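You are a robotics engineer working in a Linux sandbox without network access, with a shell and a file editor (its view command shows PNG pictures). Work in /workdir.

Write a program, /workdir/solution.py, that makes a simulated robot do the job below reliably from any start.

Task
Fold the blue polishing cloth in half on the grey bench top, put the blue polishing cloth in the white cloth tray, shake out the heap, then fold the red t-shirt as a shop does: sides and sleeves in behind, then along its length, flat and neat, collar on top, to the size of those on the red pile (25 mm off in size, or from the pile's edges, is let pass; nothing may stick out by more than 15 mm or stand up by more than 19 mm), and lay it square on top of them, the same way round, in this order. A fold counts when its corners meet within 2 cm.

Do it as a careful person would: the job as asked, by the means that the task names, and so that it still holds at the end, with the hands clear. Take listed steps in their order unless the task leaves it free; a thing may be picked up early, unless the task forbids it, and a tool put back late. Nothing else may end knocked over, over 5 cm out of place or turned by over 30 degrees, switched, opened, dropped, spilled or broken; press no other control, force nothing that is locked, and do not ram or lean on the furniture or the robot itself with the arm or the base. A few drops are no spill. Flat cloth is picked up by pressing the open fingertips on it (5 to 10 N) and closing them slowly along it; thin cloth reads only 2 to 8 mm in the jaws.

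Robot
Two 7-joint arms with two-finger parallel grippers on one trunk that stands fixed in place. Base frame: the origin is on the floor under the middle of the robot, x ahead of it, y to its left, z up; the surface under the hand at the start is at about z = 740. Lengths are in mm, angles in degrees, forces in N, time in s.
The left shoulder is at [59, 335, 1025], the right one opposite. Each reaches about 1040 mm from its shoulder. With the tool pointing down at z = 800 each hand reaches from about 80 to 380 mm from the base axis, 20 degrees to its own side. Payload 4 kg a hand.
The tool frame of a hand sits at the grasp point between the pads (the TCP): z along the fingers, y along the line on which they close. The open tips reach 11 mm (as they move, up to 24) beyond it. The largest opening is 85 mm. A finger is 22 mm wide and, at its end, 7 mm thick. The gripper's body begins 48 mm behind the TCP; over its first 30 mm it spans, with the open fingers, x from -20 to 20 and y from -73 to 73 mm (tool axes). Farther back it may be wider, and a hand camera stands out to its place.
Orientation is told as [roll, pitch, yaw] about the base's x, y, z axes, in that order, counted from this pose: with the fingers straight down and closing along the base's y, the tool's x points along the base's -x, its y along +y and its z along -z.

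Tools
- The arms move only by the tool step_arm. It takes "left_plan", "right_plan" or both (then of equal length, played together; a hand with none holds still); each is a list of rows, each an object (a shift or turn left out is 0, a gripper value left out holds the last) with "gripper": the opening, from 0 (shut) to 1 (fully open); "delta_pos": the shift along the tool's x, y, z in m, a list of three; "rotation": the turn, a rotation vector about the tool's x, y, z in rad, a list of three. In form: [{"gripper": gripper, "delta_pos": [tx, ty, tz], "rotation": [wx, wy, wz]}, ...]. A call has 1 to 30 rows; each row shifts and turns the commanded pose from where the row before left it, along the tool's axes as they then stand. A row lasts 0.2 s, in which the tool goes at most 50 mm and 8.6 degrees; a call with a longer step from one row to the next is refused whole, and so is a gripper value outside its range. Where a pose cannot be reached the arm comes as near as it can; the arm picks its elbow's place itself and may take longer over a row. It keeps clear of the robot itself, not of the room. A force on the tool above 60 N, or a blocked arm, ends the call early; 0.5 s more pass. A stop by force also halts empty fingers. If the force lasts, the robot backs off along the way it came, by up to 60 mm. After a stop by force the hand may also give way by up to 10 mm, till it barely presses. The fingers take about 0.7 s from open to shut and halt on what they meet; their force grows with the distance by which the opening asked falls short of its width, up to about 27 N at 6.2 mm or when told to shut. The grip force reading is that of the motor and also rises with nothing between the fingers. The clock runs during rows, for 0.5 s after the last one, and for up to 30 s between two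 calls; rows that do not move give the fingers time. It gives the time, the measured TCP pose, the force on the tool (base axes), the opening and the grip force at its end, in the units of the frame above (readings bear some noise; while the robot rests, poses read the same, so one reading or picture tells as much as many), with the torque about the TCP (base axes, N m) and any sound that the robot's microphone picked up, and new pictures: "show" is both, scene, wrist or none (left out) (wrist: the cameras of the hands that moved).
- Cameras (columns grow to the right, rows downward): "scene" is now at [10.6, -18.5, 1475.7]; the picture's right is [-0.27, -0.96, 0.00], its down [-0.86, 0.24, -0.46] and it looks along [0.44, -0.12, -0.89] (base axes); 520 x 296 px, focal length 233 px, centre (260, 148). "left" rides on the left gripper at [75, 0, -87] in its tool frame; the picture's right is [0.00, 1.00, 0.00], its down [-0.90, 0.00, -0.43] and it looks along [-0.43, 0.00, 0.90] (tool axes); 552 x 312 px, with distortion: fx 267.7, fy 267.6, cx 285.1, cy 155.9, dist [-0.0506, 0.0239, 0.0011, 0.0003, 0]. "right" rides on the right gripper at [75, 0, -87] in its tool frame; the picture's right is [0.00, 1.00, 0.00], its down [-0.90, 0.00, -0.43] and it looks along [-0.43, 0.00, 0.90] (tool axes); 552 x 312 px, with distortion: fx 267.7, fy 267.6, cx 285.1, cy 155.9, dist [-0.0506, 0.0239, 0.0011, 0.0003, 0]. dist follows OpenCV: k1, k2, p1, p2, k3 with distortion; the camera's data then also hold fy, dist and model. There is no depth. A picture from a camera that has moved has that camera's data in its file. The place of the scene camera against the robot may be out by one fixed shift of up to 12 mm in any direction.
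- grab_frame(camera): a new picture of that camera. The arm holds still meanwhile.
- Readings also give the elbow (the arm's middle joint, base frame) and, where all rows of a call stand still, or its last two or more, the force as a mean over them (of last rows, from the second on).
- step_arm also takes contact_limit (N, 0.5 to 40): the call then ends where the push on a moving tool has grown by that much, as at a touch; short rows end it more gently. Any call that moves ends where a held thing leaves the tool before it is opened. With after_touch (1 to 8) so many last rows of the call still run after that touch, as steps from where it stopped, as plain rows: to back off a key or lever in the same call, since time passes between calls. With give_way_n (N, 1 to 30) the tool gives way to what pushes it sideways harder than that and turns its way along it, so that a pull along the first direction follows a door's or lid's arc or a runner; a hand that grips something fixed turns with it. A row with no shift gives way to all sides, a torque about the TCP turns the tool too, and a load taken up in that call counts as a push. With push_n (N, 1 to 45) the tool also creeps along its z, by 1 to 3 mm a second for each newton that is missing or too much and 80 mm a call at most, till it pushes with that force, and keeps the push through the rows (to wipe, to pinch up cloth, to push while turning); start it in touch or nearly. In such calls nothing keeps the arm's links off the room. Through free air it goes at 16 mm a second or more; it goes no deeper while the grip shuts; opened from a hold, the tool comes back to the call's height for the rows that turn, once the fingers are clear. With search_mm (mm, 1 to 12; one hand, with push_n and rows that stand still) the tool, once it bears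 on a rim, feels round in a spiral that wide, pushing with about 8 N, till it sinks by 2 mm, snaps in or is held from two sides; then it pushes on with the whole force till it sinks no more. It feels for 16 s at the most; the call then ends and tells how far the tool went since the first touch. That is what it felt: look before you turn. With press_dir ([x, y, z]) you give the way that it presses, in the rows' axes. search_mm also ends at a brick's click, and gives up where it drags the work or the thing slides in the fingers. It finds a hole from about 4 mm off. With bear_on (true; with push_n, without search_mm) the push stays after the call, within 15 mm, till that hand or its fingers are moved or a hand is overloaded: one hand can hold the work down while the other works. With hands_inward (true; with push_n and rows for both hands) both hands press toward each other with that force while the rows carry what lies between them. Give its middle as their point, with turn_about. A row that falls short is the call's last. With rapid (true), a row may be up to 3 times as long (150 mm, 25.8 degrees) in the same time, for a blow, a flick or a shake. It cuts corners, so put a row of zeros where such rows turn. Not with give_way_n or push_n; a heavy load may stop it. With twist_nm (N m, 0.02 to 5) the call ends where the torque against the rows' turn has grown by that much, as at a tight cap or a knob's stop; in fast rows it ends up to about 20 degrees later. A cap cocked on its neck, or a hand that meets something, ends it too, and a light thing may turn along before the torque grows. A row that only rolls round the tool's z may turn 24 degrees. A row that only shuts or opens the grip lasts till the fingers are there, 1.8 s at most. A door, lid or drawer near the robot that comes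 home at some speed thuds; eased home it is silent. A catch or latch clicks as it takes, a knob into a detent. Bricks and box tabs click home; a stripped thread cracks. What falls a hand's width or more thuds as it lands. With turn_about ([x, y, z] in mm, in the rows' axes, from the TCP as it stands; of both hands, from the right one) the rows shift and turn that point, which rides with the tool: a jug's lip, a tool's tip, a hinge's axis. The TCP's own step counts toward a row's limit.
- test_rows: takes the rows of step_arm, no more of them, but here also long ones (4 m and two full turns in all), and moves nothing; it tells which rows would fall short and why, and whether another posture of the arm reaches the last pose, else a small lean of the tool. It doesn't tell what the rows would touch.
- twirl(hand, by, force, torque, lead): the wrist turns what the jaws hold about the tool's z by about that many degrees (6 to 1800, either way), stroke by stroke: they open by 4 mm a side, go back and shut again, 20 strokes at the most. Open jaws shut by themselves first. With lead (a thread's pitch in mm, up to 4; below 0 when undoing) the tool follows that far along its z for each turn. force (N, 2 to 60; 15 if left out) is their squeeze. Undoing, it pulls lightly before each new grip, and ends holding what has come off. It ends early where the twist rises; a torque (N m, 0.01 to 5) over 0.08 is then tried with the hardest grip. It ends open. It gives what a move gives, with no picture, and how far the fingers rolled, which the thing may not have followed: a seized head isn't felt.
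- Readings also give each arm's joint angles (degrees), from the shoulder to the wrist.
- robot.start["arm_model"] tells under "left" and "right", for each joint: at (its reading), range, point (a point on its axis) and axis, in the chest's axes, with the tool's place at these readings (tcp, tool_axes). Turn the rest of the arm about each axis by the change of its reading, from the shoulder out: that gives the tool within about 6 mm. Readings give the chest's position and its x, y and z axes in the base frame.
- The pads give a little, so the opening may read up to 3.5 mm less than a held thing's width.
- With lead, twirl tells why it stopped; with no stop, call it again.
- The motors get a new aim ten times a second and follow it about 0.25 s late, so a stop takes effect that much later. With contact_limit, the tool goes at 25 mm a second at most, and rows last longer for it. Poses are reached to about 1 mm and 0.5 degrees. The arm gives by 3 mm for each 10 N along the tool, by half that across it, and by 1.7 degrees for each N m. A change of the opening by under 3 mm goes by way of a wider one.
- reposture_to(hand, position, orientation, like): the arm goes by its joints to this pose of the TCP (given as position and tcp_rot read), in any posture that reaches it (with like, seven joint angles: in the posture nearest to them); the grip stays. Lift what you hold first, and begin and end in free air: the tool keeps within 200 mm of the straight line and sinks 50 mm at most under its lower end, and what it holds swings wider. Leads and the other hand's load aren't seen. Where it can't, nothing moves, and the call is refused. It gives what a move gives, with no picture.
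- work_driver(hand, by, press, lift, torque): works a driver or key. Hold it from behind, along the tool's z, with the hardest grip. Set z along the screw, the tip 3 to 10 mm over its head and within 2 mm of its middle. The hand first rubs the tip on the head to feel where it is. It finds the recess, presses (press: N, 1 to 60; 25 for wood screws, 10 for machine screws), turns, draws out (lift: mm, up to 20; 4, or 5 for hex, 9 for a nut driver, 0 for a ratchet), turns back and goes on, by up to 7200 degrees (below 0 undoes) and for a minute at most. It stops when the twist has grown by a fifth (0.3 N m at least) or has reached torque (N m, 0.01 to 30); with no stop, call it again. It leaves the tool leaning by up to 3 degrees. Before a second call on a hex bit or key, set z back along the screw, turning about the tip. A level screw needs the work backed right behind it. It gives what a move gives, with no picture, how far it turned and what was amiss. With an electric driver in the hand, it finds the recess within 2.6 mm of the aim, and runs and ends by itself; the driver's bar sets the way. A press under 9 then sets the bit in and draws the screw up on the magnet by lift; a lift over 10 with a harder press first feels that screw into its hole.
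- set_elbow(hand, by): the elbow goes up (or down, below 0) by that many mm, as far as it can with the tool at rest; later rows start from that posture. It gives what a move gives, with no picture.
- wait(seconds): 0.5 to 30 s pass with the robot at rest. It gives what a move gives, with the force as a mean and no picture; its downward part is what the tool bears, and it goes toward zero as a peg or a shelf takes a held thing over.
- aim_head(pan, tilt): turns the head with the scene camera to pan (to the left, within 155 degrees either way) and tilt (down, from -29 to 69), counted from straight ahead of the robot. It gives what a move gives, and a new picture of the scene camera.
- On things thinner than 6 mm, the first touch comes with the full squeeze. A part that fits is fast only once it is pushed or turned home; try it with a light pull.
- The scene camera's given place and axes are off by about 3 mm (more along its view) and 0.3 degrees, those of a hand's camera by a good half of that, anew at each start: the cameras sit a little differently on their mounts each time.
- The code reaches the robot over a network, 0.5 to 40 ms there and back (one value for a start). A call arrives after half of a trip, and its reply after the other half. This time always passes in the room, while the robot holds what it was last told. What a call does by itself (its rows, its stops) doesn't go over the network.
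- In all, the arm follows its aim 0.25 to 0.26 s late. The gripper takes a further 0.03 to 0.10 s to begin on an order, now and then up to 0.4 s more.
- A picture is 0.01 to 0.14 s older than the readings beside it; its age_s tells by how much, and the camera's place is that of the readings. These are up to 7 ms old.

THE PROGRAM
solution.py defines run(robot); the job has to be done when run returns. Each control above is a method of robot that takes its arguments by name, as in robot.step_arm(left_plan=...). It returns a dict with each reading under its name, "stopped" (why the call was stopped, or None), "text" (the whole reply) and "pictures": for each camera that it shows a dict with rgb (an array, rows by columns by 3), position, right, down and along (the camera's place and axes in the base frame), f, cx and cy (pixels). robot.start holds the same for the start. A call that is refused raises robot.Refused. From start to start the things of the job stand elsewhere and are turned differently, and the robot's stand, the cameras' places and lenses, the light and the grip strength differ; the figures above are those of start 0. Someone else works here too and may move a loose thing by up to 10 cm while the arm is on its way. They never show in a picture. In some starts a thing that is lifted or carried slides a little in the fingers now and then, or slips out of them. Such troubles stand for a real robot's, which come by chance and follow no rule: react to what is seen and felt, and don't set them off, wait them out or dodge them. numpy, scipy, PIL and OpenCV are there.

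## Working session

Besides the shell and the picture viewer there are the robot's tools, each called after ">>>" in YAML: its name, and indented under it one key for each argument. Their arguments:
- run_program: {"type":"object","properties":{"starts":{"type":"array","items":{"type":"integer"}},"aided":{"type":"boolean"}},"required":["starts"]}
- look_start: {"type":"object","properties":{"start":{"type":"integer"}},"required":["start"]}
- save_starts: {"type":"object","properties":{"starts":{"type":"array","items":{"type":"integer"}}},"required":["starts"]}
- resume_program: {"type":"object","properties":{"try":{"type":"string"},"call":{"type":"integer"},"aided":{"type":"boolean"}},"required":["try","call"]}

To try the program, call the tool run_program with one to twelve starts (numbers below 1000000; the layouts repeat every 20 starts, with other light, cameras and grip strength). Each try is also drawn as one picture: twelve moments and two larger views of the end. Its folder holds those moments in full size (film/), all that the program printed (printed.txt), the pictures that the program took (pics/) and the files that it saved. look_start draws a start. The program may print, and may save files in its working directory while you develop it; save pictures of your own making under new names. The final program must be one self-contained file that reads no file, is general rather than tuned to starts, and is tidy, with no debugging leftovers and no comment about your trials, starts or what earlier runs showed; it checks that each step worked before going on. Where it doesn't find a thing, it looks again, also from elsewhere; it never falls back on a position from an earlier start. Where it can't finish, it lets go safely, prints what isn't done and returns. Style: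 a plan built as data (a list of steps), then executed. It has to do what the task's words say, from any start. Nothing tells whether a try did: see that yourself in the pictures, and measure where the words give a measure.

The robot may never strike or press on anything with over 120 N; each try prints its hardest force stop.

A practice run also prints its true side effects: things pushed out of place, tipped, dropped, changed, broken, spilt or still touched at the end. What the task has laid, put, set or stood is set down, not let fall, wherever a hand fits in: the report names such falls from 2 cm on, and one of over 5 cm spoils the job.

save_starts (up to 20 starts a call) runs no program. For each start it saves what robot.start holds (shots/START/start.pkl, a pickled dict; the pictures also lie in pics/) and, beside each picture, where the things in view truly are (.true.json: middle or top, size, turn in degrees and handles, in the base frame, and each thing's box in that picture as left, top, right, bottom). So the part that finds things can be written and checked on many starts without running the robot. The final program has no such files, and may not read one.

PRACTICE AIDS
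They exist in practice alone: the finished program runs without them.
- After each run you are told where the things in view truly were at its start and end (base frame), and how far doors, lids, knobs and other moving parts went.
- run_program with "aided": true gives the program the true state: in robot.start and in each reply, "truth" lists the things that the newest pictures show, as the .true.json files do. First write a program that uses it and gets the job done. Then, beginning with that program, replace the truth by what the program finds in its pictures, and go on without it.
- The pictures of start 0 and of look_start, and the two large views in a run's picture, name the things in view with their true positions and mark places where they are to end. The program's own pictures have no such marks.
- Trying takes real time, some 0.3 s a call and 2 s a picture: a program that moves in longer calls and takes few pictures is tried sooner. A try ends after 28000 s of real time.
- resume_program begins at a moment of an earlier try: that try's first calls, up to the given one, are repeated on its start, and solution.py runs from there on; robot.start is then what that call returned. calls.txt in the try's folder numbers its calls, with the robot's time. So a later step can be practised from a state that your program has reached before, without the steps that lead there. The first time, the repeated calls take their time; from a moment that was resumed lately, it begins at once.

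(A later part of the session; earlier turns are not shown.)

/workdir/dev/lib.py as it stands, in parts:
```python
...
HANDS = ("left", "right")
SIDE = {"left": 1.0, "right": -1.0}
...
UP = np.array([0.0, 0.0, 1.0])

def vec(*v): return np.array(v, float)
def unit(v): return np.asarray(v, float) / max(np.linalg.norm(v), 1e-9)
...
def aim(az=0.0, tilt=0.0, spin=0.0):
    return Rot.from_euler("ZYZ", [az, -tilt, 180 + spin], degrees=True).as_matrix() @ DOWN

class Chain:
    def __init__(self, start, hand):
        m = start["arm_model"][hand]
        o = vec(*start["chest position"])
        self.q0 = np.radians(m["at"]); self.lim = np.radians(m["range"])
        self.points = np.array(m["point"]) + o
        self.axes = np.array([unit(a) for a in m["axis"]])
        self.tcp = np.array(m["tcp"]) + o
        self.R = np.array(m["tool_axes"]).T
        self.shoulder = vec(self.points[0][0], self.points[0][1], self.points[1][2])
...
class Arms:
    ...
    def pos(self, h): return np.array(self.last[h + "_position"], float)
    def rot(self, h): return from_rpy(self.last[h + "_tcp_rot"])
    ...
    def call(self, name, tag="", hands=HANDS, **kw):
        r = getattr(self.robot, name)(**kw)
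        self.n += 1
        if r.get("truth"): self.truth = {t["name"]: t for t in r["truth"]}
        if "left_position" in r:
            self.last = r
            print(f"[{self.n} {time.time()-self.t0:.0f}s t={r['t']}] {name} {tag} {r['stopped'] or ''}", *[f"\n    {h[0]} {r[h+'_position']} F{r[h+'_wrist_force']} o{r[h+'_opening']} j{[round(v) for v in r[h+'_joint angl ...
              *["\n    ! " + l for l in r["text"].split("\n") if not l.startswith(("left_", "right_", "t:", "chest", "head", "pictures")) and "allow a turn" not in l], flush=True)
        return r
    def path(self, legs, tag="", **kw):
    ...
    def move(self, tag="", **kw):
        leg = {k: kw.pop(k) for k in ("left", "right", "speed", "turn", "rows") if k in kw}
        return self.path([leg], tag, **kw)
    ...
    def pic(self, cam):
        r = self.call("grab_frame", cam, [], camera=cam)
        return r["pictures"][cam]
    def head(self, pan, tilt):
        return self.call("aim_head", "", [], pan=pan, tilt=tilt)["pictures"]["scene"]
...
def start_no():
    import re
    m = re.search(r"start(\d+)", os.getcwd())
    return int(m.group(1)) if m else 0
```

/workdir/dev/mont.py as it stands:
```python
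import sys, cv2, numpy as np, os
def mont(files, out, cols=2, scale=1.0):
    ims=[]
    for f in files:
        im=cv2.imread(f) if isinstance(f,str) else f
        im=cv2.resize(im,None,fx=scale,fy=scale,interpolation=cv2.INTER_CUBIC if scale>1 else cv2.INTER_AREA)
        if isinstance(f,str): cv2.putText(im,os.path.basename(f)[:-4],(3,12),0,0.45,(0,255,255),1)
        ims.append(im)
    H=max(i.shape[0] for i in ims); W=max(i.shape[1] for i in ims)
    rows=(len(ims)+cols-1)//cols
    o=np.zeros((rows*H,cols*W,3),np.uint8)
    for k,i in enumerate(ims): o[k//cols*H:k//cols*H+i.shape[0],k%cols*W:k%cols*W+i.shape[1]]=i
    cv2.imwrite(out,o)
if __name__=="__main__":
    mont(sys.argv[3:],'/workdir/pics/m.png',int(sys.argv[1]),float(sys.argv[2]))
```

View /workdir/pics/m.png

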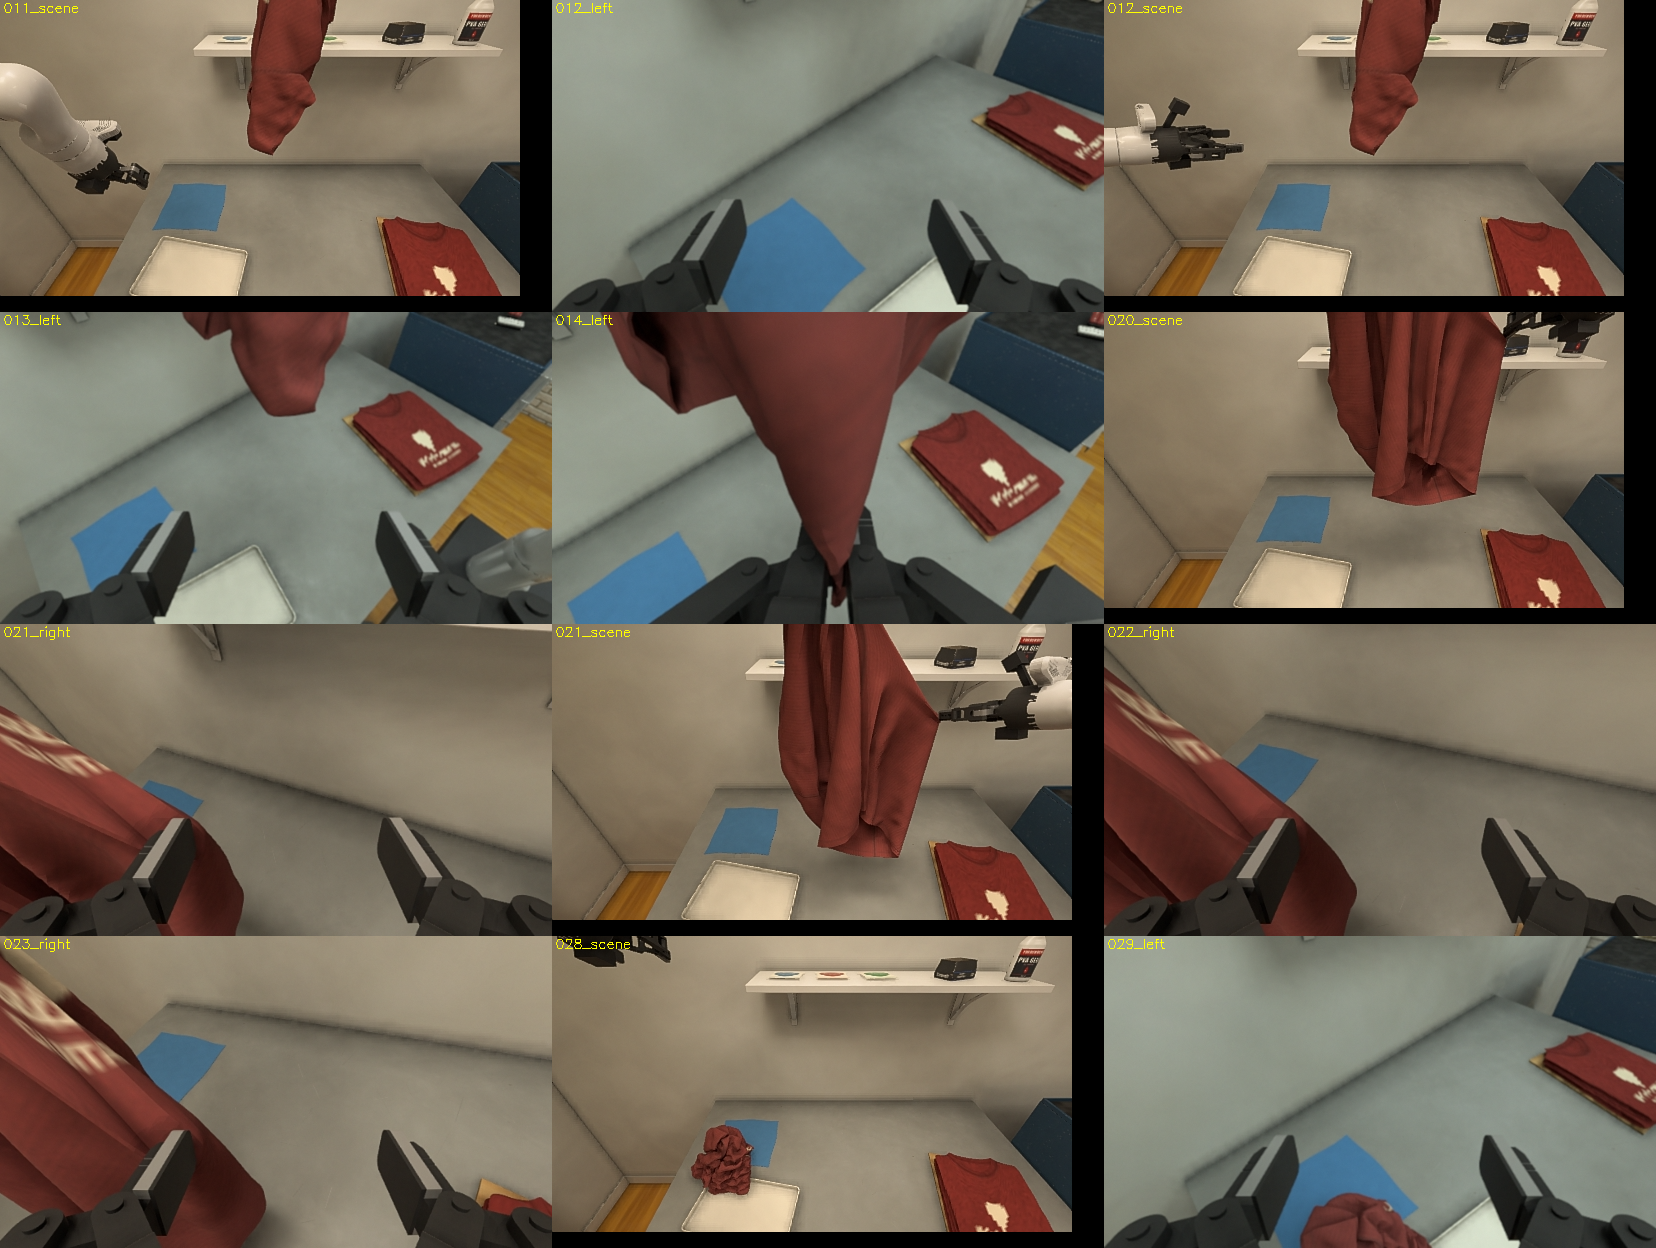

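```bash
cd /workdir; for s in 2 4 6; do echo == $s; sed -n '13,45p' runs/004_start$s/printed.txt | sed "s/'name.*'top_z'/'top_z'/" | grep -v "aim_head" | head -22 | cut -c1-190; done; python3 /workdir/dev/mont.py 4 0.8 runs/004_start{2,4,6}/pics/0{12_scene,14_left,20_scene,22_right}.png runs/004_start2/pics/0{23_right,28_scene,29_scene,34_scene}.png
```

```text
== 2
{'top_z': 1627.0, 'own_corners': [[508.0, -21.0, 1055.0], [452.0, -96.0, 959.0], [582.0, -47.0, 1349.0], [573.0, -73.0, 1422.0]], 'lies_open': 0.07, 'neck': [493.0, -71.0, 1576.0]}
[8 94s t=33.0] step_arm  rows=8  
    l [520.2, 331.1, 1199.3] F[-0.6, 0.2, -0.2] o85.1 j[-7, 7, 37, 110, -76, 82, 115]
{'top_z': 1627.0, 'own_corners': [[508.0, -20.0, 1055.0], [454.0, -95.0, 958.0], [581.0, -46.0, 1349.0], [574.0, -73.0, 1422.0]], 'lies_open': 0.07, 'neck': [493.0, -71.0, 1576.0]}
[9 122s t=38.6] step_arm  rows=9  
    l [375.1, 70.3, 1064.7] F[0.1, -0.1, 0.8] o85.1 j[-64, -30, -55, 145, -100, 65, 116] 
    ! left hand out of reach, approached as far as the arm can: row 8 (row 8: joint 4 at its end (1 is at the shoulder); short by 22.0 mm and 0.0 degrees)
[10 139s t=41.9] step_arm  rows=9  
    l [459.2, -102.1, 979.4] F[-0.1, 0.2, 0.0] o3.2 j[-89, -43, -109, 126, -134, 50, 116]
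[11 180s t=48.7] step_arm  rows=18  
    l [466.8, 48.6, 1701.6] F[0.2, -0.2, -2.1] o3.2 j[-122, -12, -93, 16, -66, 77, 9] 
    r [560.8, -329.4, 1454.9] F[0.9, 0.4, 0.1] o85.2 j[-9, -4, -7, 63, -2, 62, 2]
[12 224s t=58.3] step_arm shake rows=4  
    l [469.3, 45.9, 1701.7] F[0.3, -0.1, -1.2] o3.2 j[-124, -13, -88, 14, -73, 78, 9]
{'top_z': 1725.0, 'own_corners': [[569.0, 67.0, 1292.0], [476.0, 42.0, 1691.0], [417.0, 20.0, 1207.0], [555.0, -40.0, 975.0]], 'lies_open': 0.09, 'neck': [377.0, 73.0, 1053.0]}
[14 242s t=61.6] step_arm  rows=6  
    r [523.1, -328.3, 1198.7] F[-0.6, -0.2, 0.3] o85.2 j[73, -34, 80, 113, -40, 36, 86]
{'top_z': 1725.0, 'own_corners': [[569.0, 65.0, 1291.0], [476.0, 43.0, 1691.0], [417.0, 18.0, 1206.0], [555.0, -40.0, 974.0]], 'lies_open': 0.09, 'neck': [378.0, 73.0, 1052.0]}
[15 271s t=67.0] step_arm  rows=6  
    r [425.9, -128.2, 1051.4] F[0.4, -0.4, -0.4] o85.2 j[-63, -26, -60, 145, -111, 45, 115]
[16 288s t=70.3] step_arm  rows=8  
    r [558.5, -37.1, 996.0] F[0.0, 0.6, 0.6] o0.1 j[-101, -44, -101, 127, -129, 53, 110]
== 4
{'top_z': 1646.0, 'own_corners': [[515.0, -111.0, 1082.0], [534.0, -17.0, 1059.0], [526.0, -139.0, 1315.0], [455.0, -92.0, 1380.0]], 'lies_open': 0.08, 'neck': [501.0, -77.0, 1617.0]}
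[8 89s t=32.4] step_arm  rows=8  
    l [519.8, 331.0, 1201.2] F[0.6, 0.3, 0.4] o84.8 j[-7, 7, 36, 110, -76, 82, 114]
{'top_z': 1646.0, 'own_corners': [[517.0, -111.0, 1082.0], [535.0, -17.0, 1059.0], [526.0, -139.0, 1315.0], [455.0, -93.0, 1380.0]], 'lies_open': 0.08, 'neck': [501.0, -77.0, 1617.0]}
[9 100s t=34.3] step_arm  rows=6  
    l [414.7, 82.2, 1135.4] F[-0.3, -0.3, 0.4] o84.8 j[8, -17, -17, 132, -75, 13, 76]
[10 137s t=41.4] step_arm  rows=7  
    l [537.9, -20.0, 1080.4] F[-0.3, -0.7, 0.0] o2.3 j[51, 11, 18, 119, 24, -10, -26]
[11 174s t=47.1] step_arm  rows=15  
    l [469.9, 46.9, 1699.1] F[0.0, 0.6, -1.2] o2.3 j[18, 10, -40, 16, 26, 71, -4] 
    r [560.9, -328.0, 1449.2] F[0.1, 0.3, -0.2] o84.9 j[-10, -5, -8, 64, -2, 61, 1]
[12 198s t=52.4] step_arm shake rows=4  
    l [471.7, 48.8, 1699.1] F[-0.6, 0.7, -2.2] o2.3 j[19, 9, -32, 18, 18, 70, -3]
{'top_z': 1716.0, 'own_corners': [[587.0, 79.0, 1267.0], [498.0, 46.0, 1695.0], [491.0, 64.0, 1184.0], [514.0, -50.0, 944.0]], 'lies_open': 0.08, 'neck': [392.0, 13.0, 1036.0]}
[14 215s t=55.6] step_arm  rows=6  
    r [520.4, -329.4, 1198.5] F[0.4, 0.1, 0.8] o84.9 j[73, -34, 80, 114, -41, 37, 88]
{'top_z': 1716.0, 'own_corners': [[584.0, 82.0, 1267.0], [498.0, 46.0, 1695.0], [491.0, 54.0, 1184.0], [519.0, -64.0, 946.0]], 'lies_open': 0.08, 'neck': [391.0, 4.0, 1037.0]}
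[15 226s t=57.9] step_arm  rows=6  
    r [435.0, -211.0, 1082.8] F[-0.3, 0.2, -1.0] o84.9 j[75, -34, 55, 145, -45, -8, 73] 
    ! right hand out of reach, approached as far as the arm can: row 5 (row 5: joint 4 at its end (1 is at the shoulder); short by 46.0 mm and 3.0 degrees)
[16 264s t=66.1] step_arm  rows=9  
    r [451.7, -173.8, 1045.4] F[0.6, 0.5, -0.7] o84.9 j[-88, -15, -72, 145, 72, -53, -50] 
== 6
{'top_z': 1658.0, 'own_corners': [[558.0, 10.0, 1462.0], [553.0, -49.0, 1503.0], [575.0, -93.0, 1293.0], [433.0, -131.0, 1260.0]], 'lies_open': 0.08, 'neck': [523.0, -75.0, 1257.0]}
[8 116s t=34.4] step_arm  rows=8  
    l [521.6, 330.5, 1200.1] F[0.4, -0.2, -0.3] o85.3 j[-9, 6, 34, 110, -76, 81, 114]
{'top_z': 1658.0, 'own_corners': [[559.0, 10.0, 1462.0], [553.0, -50.0, 1503.0], [577.0, -95.0, 1293.0], [437.0, -134.0, 1260.0]], 'lies_open': 0.08, 'neck': [526.0, -77.0, 1257.0]}
[9 131s t=36.7] step_arm  rows=9  
    l [332.7, -19.1, 1334.4] F[0.6, 0.2, -0.1] o85.3 j[-6, -24, -29, 96, -42, 52, 34]
[10 178s t=44.9] step_arm  rows=7  
    l [438.7, -138.1, 1284.6] F[0.1, -0.6, -0.1] o4.5 j[-71, -9, -108, 87, -32, 33, 27]
[11 211s t=48.6] step_arm  rows=15 stopped in row 13 (left hand): the held thing left the tool; the commanded pose is now the measured one 
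    l [471.6, 50.1, 1587.0] F[1.2, 0.4, -0.6] o0.0 j[-32, -5, -52, 48, -18, 60, 10] 
    r [559.5, -334.0, 1446.6] F[0.0, -0.5, -1.8] o9.5 j[-10, -5, -7, 65, -3, 60, 3] 
    ! stopped in row 13 (left hand): the held thing left the tool; the commanded pose is now the measured one
[12 230s t=52.0] step_arm shake rows=4  
    l [472.2, 50.0, 1584.3] F[0.0, -0.2, 0.9] o0.0 j[-25, -4, -47, 49, -15, 59, 8]
{'top_z': 1487.0, 'own_corners': [[670.0, -341.0, 1258.0], [628.0, -348.0, 1318.0], [618.0, -350.0, 1112.0], [496.0, -334.0, 1087.0]], 'lies_open': 0.08, 'neck': [616.0, -368.0, 1084.0]}
[14 259s t=55.9] step_arm  rows=6  
    r [521.5, -330.7, 1202.3] F[0.6, 0.0, -0.9] o84.9 j[72, -33, 81, 113, -42, 39, 87]
{'top_z': 822.0, 'own_corners': [[632.0, -391.0, 751.0], [627.0, -341.0, 746.0], [618.0, -284.0, 741.0], [514.0, -295.0, 772.0]], 'lies_open': 0.21, 'neck': [620.0, -365.0, 742.0]}
[15 261s t=58.2] step_arm  rows=9  
    r [499.8, -332.8, 1017.0] F[0.3, -0.4, 0.2] o84.9 j[89, -60, 79, 145, -46, -26, 98] 
    ! right hand out of reach, approached as far as the arm can: row 5 (row 5: joint 4 at its end (1 is at the shoulder); short by 31.0 mm and 3.0 degrees)
[16 265s t=62.5] step_arm  rows=12  [ WARN:0@0.016] global loadsave.cpp:275 findDecoder imread_('runs/004_start2/pics/012_scene.png'): can't open/read file: check file path/integrity
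Traceback (most recent call last):
  File "/workdir/dev/mont.py", line 15, in <module>
    mont(sys.argv[3:],'/workdir/pics/m.png',int(sys.argv[1]),float(sys.argv[2]))
    ~~~~^^^^^^^^^^^^^^^^^^^^^^^^^^^^^^^^^^^^^^^^^^^^^^^^^^^^^^^^^^^^^^^^^^^^^^^^
  File "/workdir/dev/mont.py", line 6, in mont
    im=cv2.resize(im,None,fx=scale,fy=scale,interpolation=cv2.INTER_CUBIC if scale>1 else cv2.INTER_AREA)
cv2.error: OpenCV(4.12.0) /io/opencv/modules/imgproc/src/resize.cpp:4208: error: (-215:Assertion failed) !ssize.empty() in function 'resize'
```

View /workdir/pics/m.png

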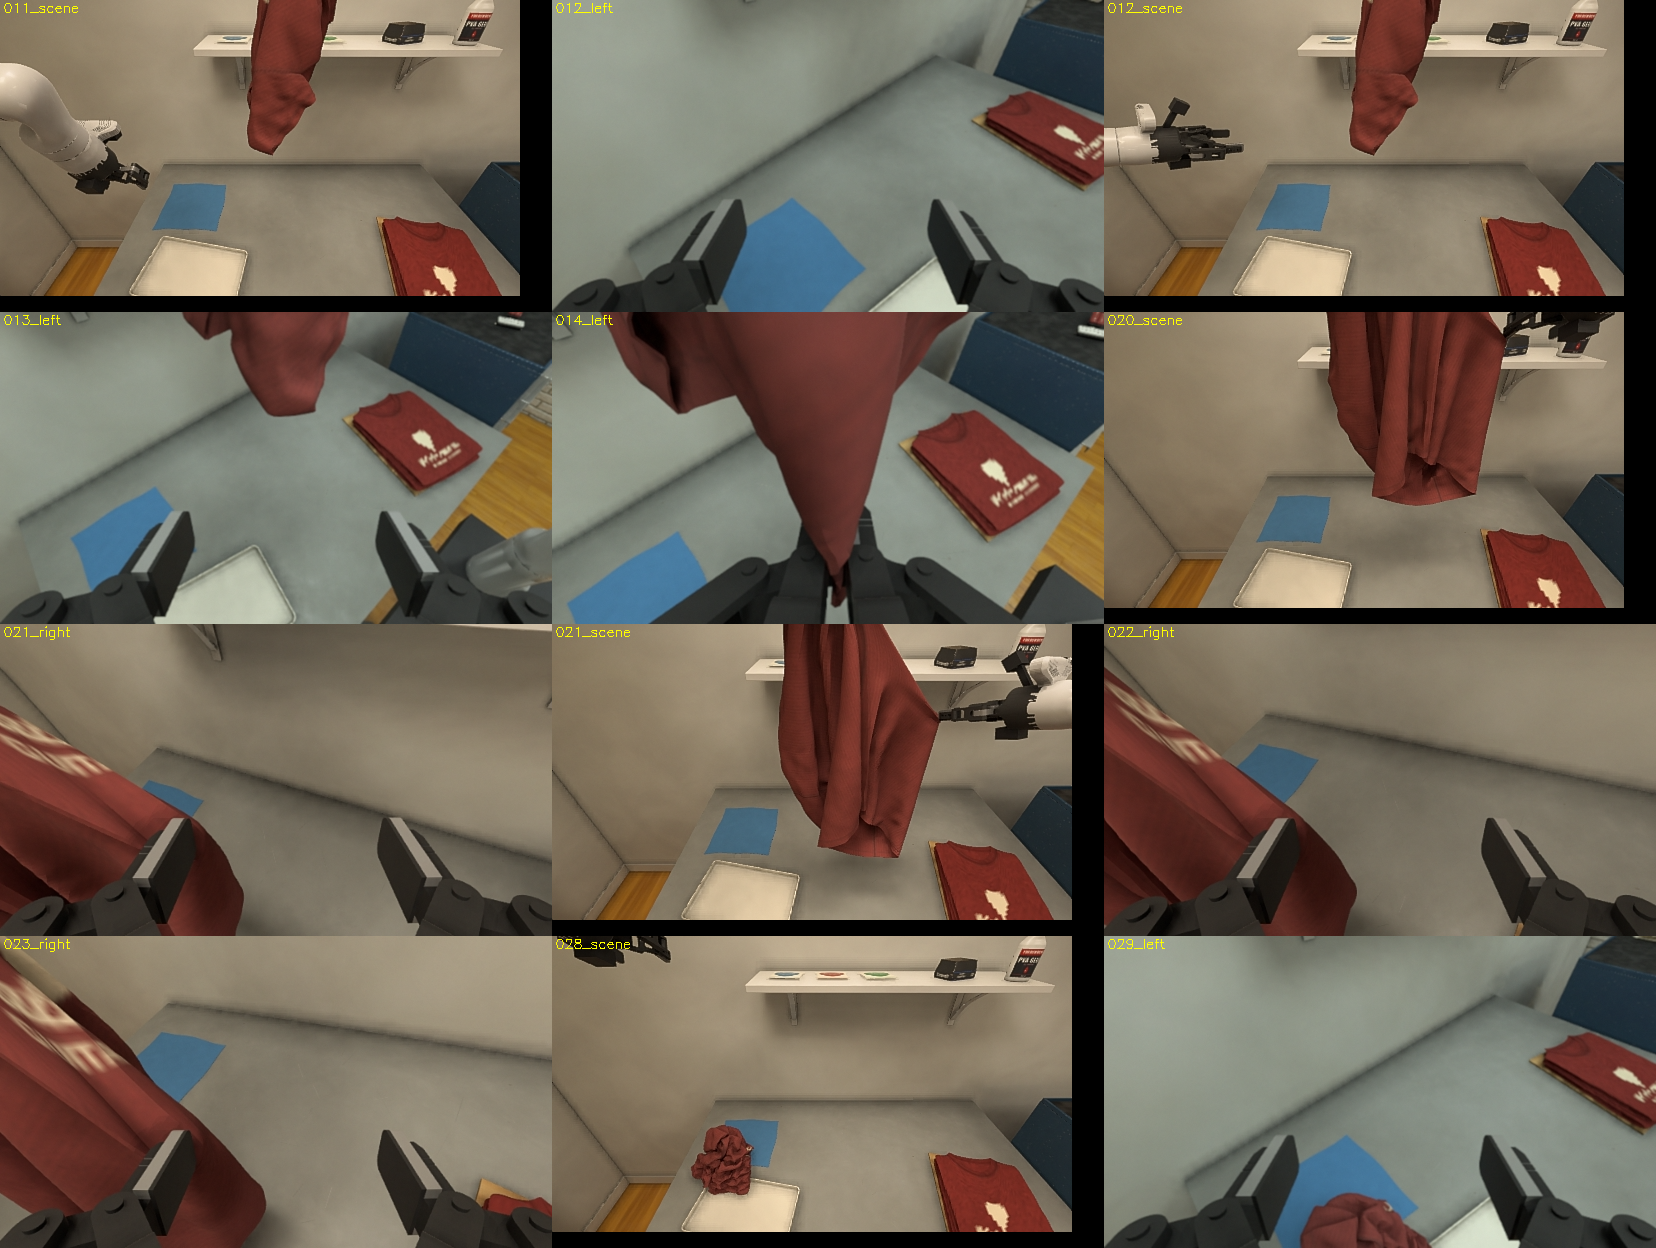

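```bash
cd /workdir && cat > dev/vis.py <<'EOF'

def project(pic, P):
    d = np.asarray(P, float) - pic["position"]
    z = d @ pic["along"]
    ok = z > 20
    z = np.where(ok, z, 1.0)
    x, y = d @ pic["right"] / z, d @ pic["down"] / z
    if pic.get("dist") is not None:
        k1, k2, p1, p2, k3 = pic["dist"]
        r2 = np.minimum(x * x + y * y, 4.0)
        k = 1 + r2 * (k1 + r2 * (k2 + r2 * k3))
        x, y = x * k + 2 * p1 * x * y + p2 * (r2 + 2 * x * x), y * k + p1 * (r2 + 2 * y * y) + 2 * p2 * x * y
    uv = np.stack([pic["f"] * x + pic["cx"], pic.get("fy", pic["f"]) * y + pic["cy"]], -1)
    return np.where(ok[..., None], uv, -1e4)

def rays(pic, uv):
    K = np.array([[pic["f"], 0, pic["cx"]], [0, pic.get("fy", pic["f"]), pic["cy"]], [0, 0, 1]])
    dist = np.zeros(5) if pic.get("dist") is None else np.asarray(pic["dist"], float)
    xy = cv2.undistortPoints(np.asarray(uv, float).reshape(-1, 1, 2), K, dist).reshape(-1, 2)
    d = xy[:, :1] * pic["right"] + xy[:, 1:] * pic["down"] + pic["along"]
    return d / np.linalg.norm(d, axis=1, keepdims=True)

def on_plane(pic, uv, z):
    d = rays(pic, uv)
    return pic["position"] + d * ((z - pic["position"][2]) / d[:, 2:])

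def ortho(pic, z, box=(150, 1050, -900, 550), mm=2.0, img=None):
    X, Y = np.meshgrid(np.arange(box[1], box[0], -mm), np.arange(box[3], box[2], -mm), indexing="ij")
    uv = project(pic, np.stack([X, Y, np.full_like(X, z)], -1)).astype(np.float32)
    return cv2.remap(pic["rgb"] if img is None else img, uv[..., 0], uv[..., 1], cv2.INTER_LINEAR)
EOF
cat > dev/dv.py <<'EOF'
import json, glob, sys
exec(open('/workdir/dev/lib.py').read()); exec(open('/workdir/dev/vis.py').read())
from mont import mont
def load(f):
    f=f.replace('.png','')
    d=json.load(open(f+'.json'))
    for k in ('position','right','down','along'): d[k]=np.array(d[k])
    d['rgb']=cv2.imread(f+'.png')[...,::-1].copy()
    return d
def show(ims,cols=2,scale=1): mont([i[...,::-1] if not isinstance(i,str) else i for i in ims],'/workdir/pics/m.png',cols,scale)
EOF
cd dev; cat > t1.py <<'EOF'
from dv import *
A=load('../runs/003_start0/pics/001_right');B=load('../runs/003_start0/pics/002_right')
def logo(p):
    m=(p['rgb'][...,1]>140).astype(np.uint8); n,l,s,c=cv2.connectedComponentsWithStats(m)
    k=[i for i in range(1,n) if 800<s[i,4]<4000 and 200<c[i,0]<300 and 80<c[i,1]<140][0]
    return c[k]
for z in range(760,820,10): print(z,on_plane(A,logo(A),z).round(1),on_plane(B,logo(B),z).round(1))
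c=on_plane(A,np.array([[283,13],[567,72],[503,393],[215,360]])/1.5,790); print(c, np.linalg.norm(c-np.roll(c,1,0),axis=1))
ims=[]
for i in range(20):
    p=pickle.load(open(f'../shots/{i}/start.pkl','rb'))['pictures']['scene']
    o=ortho(p,745,mm=4.0)
    for y in range(-800,501,200): cv2.line(o,((550-y)//4,0),((550-y)//4,225),(255,255,0) if y else (0,255,0),1)
    for x in range(200,1001,200): cv2.line(o,(0,(1050-x)//4),(400,(1050-x)//4),(255,255,0),1)
    ims.append(o)
show(ims,4)
EOF
python3 t1.py
```

```text
760 [[ 395.3 -563.1  760. ]] [[ 394.  -565.7  760. ]]
770 [[ 396.1 -562.4  770. ]] [[ 395.9 -563.5  770. ]]
780 [[ 397.  -561.7  780. ]] [[ 397.8 -561.2  780. ]]
790 [[ 397.9 -561.   790. ]] [[ 399.6 -559.   790. ]]
800 [[ 398.8 -560.4  800. ]] [[ 401.5 -556.8  800. ]]
810 [[ 399.7 -559.7  810. ]] [[ 403.4 -554.6  810. ]]
[[ 253.22256736 -668.02523031  790.        ]
 [ 306.62188125 -409.1562133   790.        ]
 [ 607.47926074 -464.18085255  790.        ]
 [ 576.18732702 -740.49319804  790.        ]] [330.99523006 264.31922876 305.84779502 278.07858132]
```

View /workdir/pics/m.png

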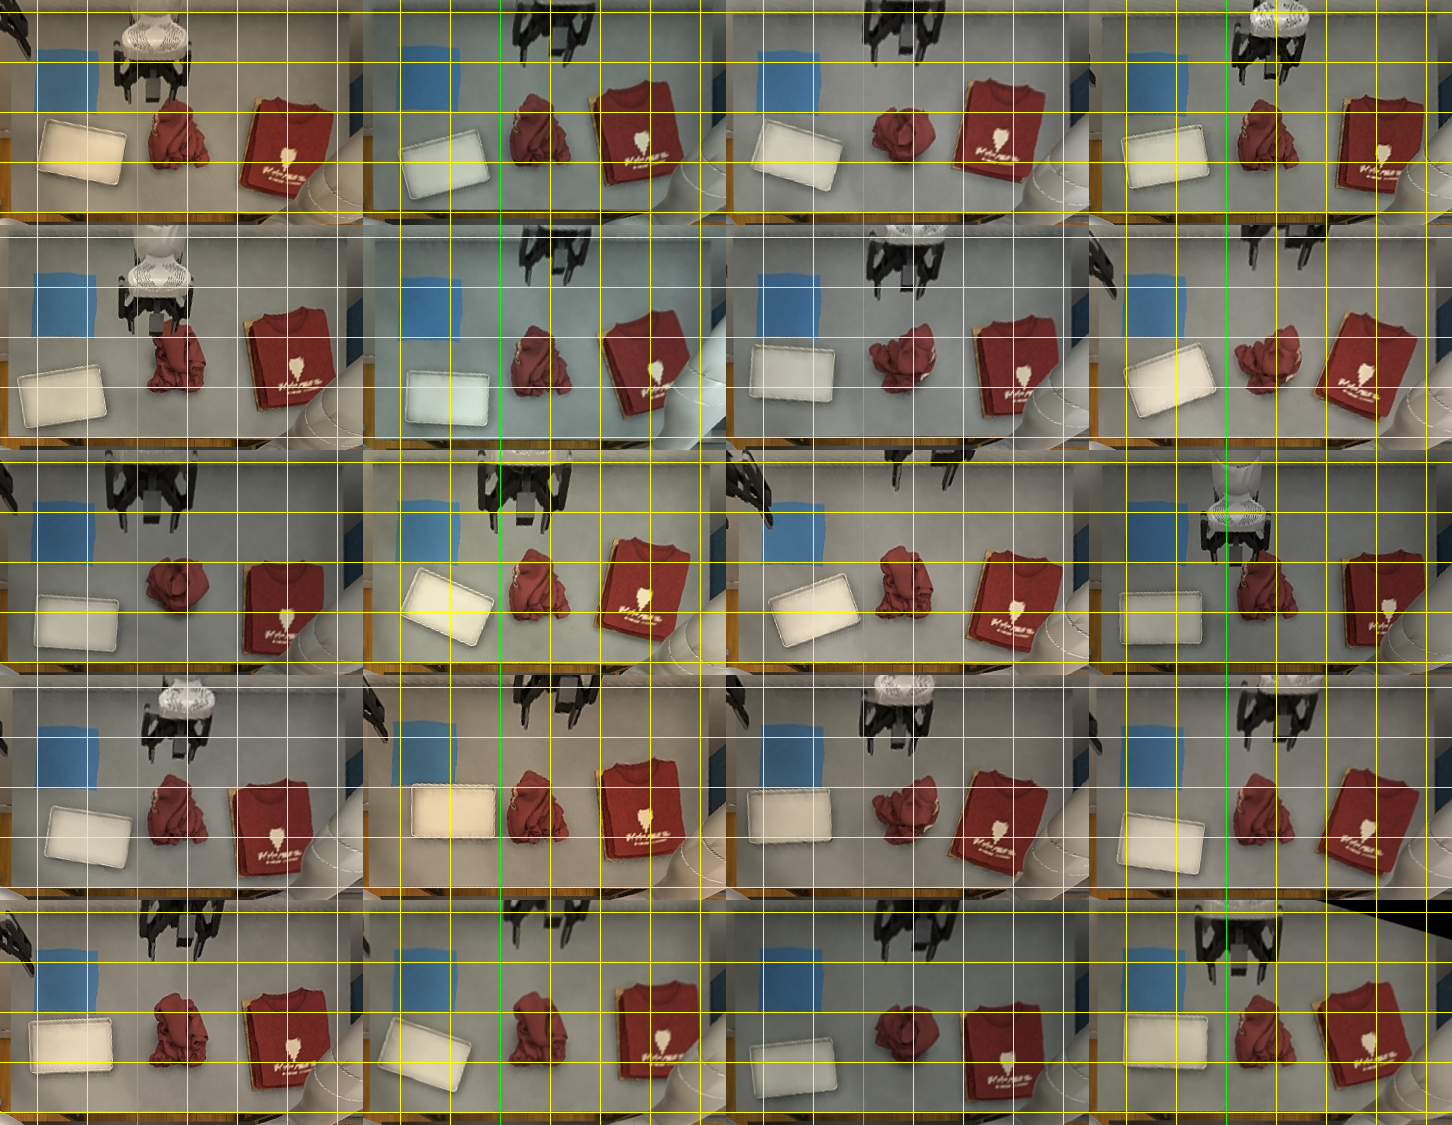

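```bash
cd /workdir && python3 - <<'EOF'
s=open('dev/lib.py').read()
s=s.replace('def vec(*v)','''def log(*a, **k):
    with open("log.txt", "a") as f: print(*a, file=f)
np.set_printoptions(precision=1, suppress=True, linewidth=200)
def vec(*v)''',1).replace('            print(f"[{self.n}','            log(f"[{self.n}').replace('and "allow a turn" not in l','and "allow a turn" not in l and "stops so far" not in l and not l.startswith("stopped")')
open('dev/lib.py','w').write(s)
EOF
cat > dev/e3.py <<'EOF'

TABLE = 740.0
def tip_reach(w): return 24.3 - 57.15 * (1 - np.sqrt(1 - ((w / 2 - 6) / 57.15) ** 2))
def tcp_for(p, R, w=0.0):
    """TCP such that the lowest edge of the fingertips is at p"""
    x = R[:, 0]
    low = -11 * x * np.clip(x[2] * 6, -1, 1)
    t = p - tip_reach(w) * R[:, 2] - low
    t[2] = p[2] - tip_reach(w) * R[2, 2] + 11 * abs(x[2])
    return t

def ready(a):
    legs = {}
    for h in HANDS:
        legs[h] = -np.sign(a.last[h + "_joint angles"][6]) * SIDE[h]
    rows = {h + "_plan": [{"rotation": [0, 0, float(legs[h] * np.pi / 8)]}] * 8 for h in HANDS}
    a.move(**{h: (vec(520, 300 * SIDE[h], 1000),) for h in HANDS})
    a.call("step_arm", "spin", **rows)
    for h in HANDS:
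        a.call("set_elbow", "", [h], hand=h, by=-60)
        log(a.last[h + "_elbow"])

def pinch(a, grips, w=40, force=7):
    a.path([{h: (tcp_for(p + 50 * UP, R, w), R, w / 85) for h, (p, R) in grips.items()}, {**{h: (tcp_for(p + 4 * UP, R, w),) for h, (p, R) in grips.items()}, "speed": 20}], "hover")
    for k in range(6):
        f = {h: a.last[h + "_wrist_force"][2] for h in grips}
        if all(v > force - 2 for v in f.values()): break
        a.move("press", **{h: (a.pos(h) - UP * np.clip((force - f[h]) * 0.3, -2, 2.5),) for h in grips})
    base = {h: a.pos(h) for h in grips}
    a.path([{h: (base[h] - (tip_reach(v) - tip_reach(w)) * grips[h][1][:, 2], None, v / 85) for h in grips} for v in np.linspace(w, 0, 7)[1:]], "close", show="wrist")

def run(robot):
    a = Arms(robot)
    v = start_no()
    ready(a)
    a.head(15, 50)
    if v == 0:
        for w, t in [(85, 0), (60, 0), (40, 0), (20, 0), (0, 0), (40, 20), (40, 45)]:
            R = aim(0, t)
            a.path([{"left": (tcp_for(vec(700, 50, 780), R, w), R, w / 85)}, {"left": (tcp_for(vec(700, 50, 745), R, w),), "speed": 15}], f"w{w} t{t} model {tcp_for(vec(700, 50, 740), R, w)}")
            for k in range(4):
                a.move(left=(a.pos("left") - 2 * UP,))
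        return
    if v == 11:
        t = a.truth["white cloth tray"]; c = vec(*t["centre"]); yaw = t["yaw"] + 90
        d = vec(np.cos(np.radians(yaw)), np.sin(np.radians(yaw)), 0)
        R = aim(yaw, 0, -90)
        p = c + 97 * d; p[2] = 749
        a.path([{"left": (tcp_for(p + 60 * UP, R), R, 0.4)}, {"left": (tcp_for(p, R),), "speed": 15}], show="wrist")
        a.move(left=(None, None, 0), rows=3)
        R2 = aim(-90, 0, -90) 
        R2 = aim(90, 0, -90)
        a.move(left=(tcp_for(vec(400, 470, 749), R2), R2), speed=25, turn=6, show="both")
        log(a.truth["white cloth tray"])
        a.move(left=(tcp_for(p, R), R), speed=25, turn=6)
        a.path([{"left": (None, None, 0.4)}, {"left": (a.pos("left") + 80 * UP,)}], show="both")
        log(a.truth["white cloth tray"])
        return
    C = np.array(a.truth["blue polishing cloth"]["own_corners"]); C[:, 2] = TABLE  # nl nr fr fl
    ex, ey = unit(C[2] - C[1]), unit(C[0] - C[1])
    def inset(i, dx, dy): return C[i] + ex * dx * (1 if i < 2 else -1) + ey * dy * (1 if i in (1, 2) else -1)
    w = 40
    if v in (1, 2):
        w = 40 if v == 1 else 26
        S = {"left": (inset(3, 10, w / 2 + 4), aim(0, 20)), "right": (inset(2, 18, 20), aim(33, 43))}
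        E = {"left": (inset(0, 10, 15), aim(0, 50)), "right": (inset(1, 12, 15), aim(20, 60))}
    if v in (3, 4):
        w = 40 if v == 3 else 26
        S = {"left": (inset(0, 10, w / 2 + 4), aim(0, 30)), "right": (inset(1, 10, w / 2 + 4), aim(10, 30))}
        E = {"left": (inset(3, 10, 15), aim(0, 15)), "right": (inset(2, 10, 15), aim(28, 43))}
    if v == 5:
        S = {"left": (inset(0, 10, 14), aim(0, 0, 90)), "right": (inset(1, 10, 14), aim(90, 12, 0))}
        E = {"left": (inset(3, 25, 14), aim(0, 15, 90)), "right": (inset(2, 25, 14), aim(35, 40, 55))}
    if v == 6:
        S = {"left": (inset(0, 125, 10), aim(0, 0))}; E = {"left": (inset(1, 125, 25), aim(0, 0))}
    if v == 7:
        S = {"left": (inset(0, 10, 125), aim(0, 0, 90))}; E = {"left": (inset(3, 25, 125), aim(0, 15, 90))}
    if v == 8:
        S = {"left": (inset(3, 10, 125), aim(0, 15))}; E = {"left": (inset(0, 10, 125), aim(0, 50))}
    if v == 9:
        S = {"left": (inset(3, 14, 10), aim(0, 18)), "right": (inset(0, 20, 18), aim(54, 40))}
        E = {"left": (inset(2, 14, 25), aim(0, 22)), "right": (inset(1, 15, 15), aim(65, 55))}
    if v == 10:
        S = {"left": (inset(3, 15, 15), aim(-45, 28)), "right": (inset(2, 15, 15), aim(42, 44))}
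        E = {"left": (inset(0, 15, 15), aim(-20, 40)), "right": (inset(1, 15, 15), aim(20, 50))}
    pinch(a, S, w)
    legs = []
    for s in np.linspace(0, 1, 15)[1:]:
        leg = {}
        for h in S:
            R = S[h][1] @ Rot.from_rotvec(Rot.from_matrix(S[h][1].T @ E[h][1]).as_rotvec() * s).as_matrix()
            u = (1 - np.cos(np.pi * s)) / 2
            p = S[h][0] + (E[h][0] - S[h][0]) * u + UP * (85 * np.sin(np.pi * s) + 10 * s)
            leg[h] = (tcp_for(p, R), R)
        legs.append(leg)
    a.path(legs, "fold", show="both")
    log(a.truth["blue polishing cloth"])
    a.path([{**{h: (None, None, 0.4) for h in S}, "rows": 2}, {**{h: (a.pos(h) - 40 * a.rot(h)[:, 2] + 10 * UP,) for h in S}, "speed": 20}, {"left": (vec(700, 290, 920), aim(0, 25), 1), "right": (vec(520, -200, 1000), aim(20, 25))}], show="wrist")
    log(a.truth["blue polishing cloth"])
EOF
cat dev/lib.py dev/e3.py > solution.py
```

```text
(no output)
```

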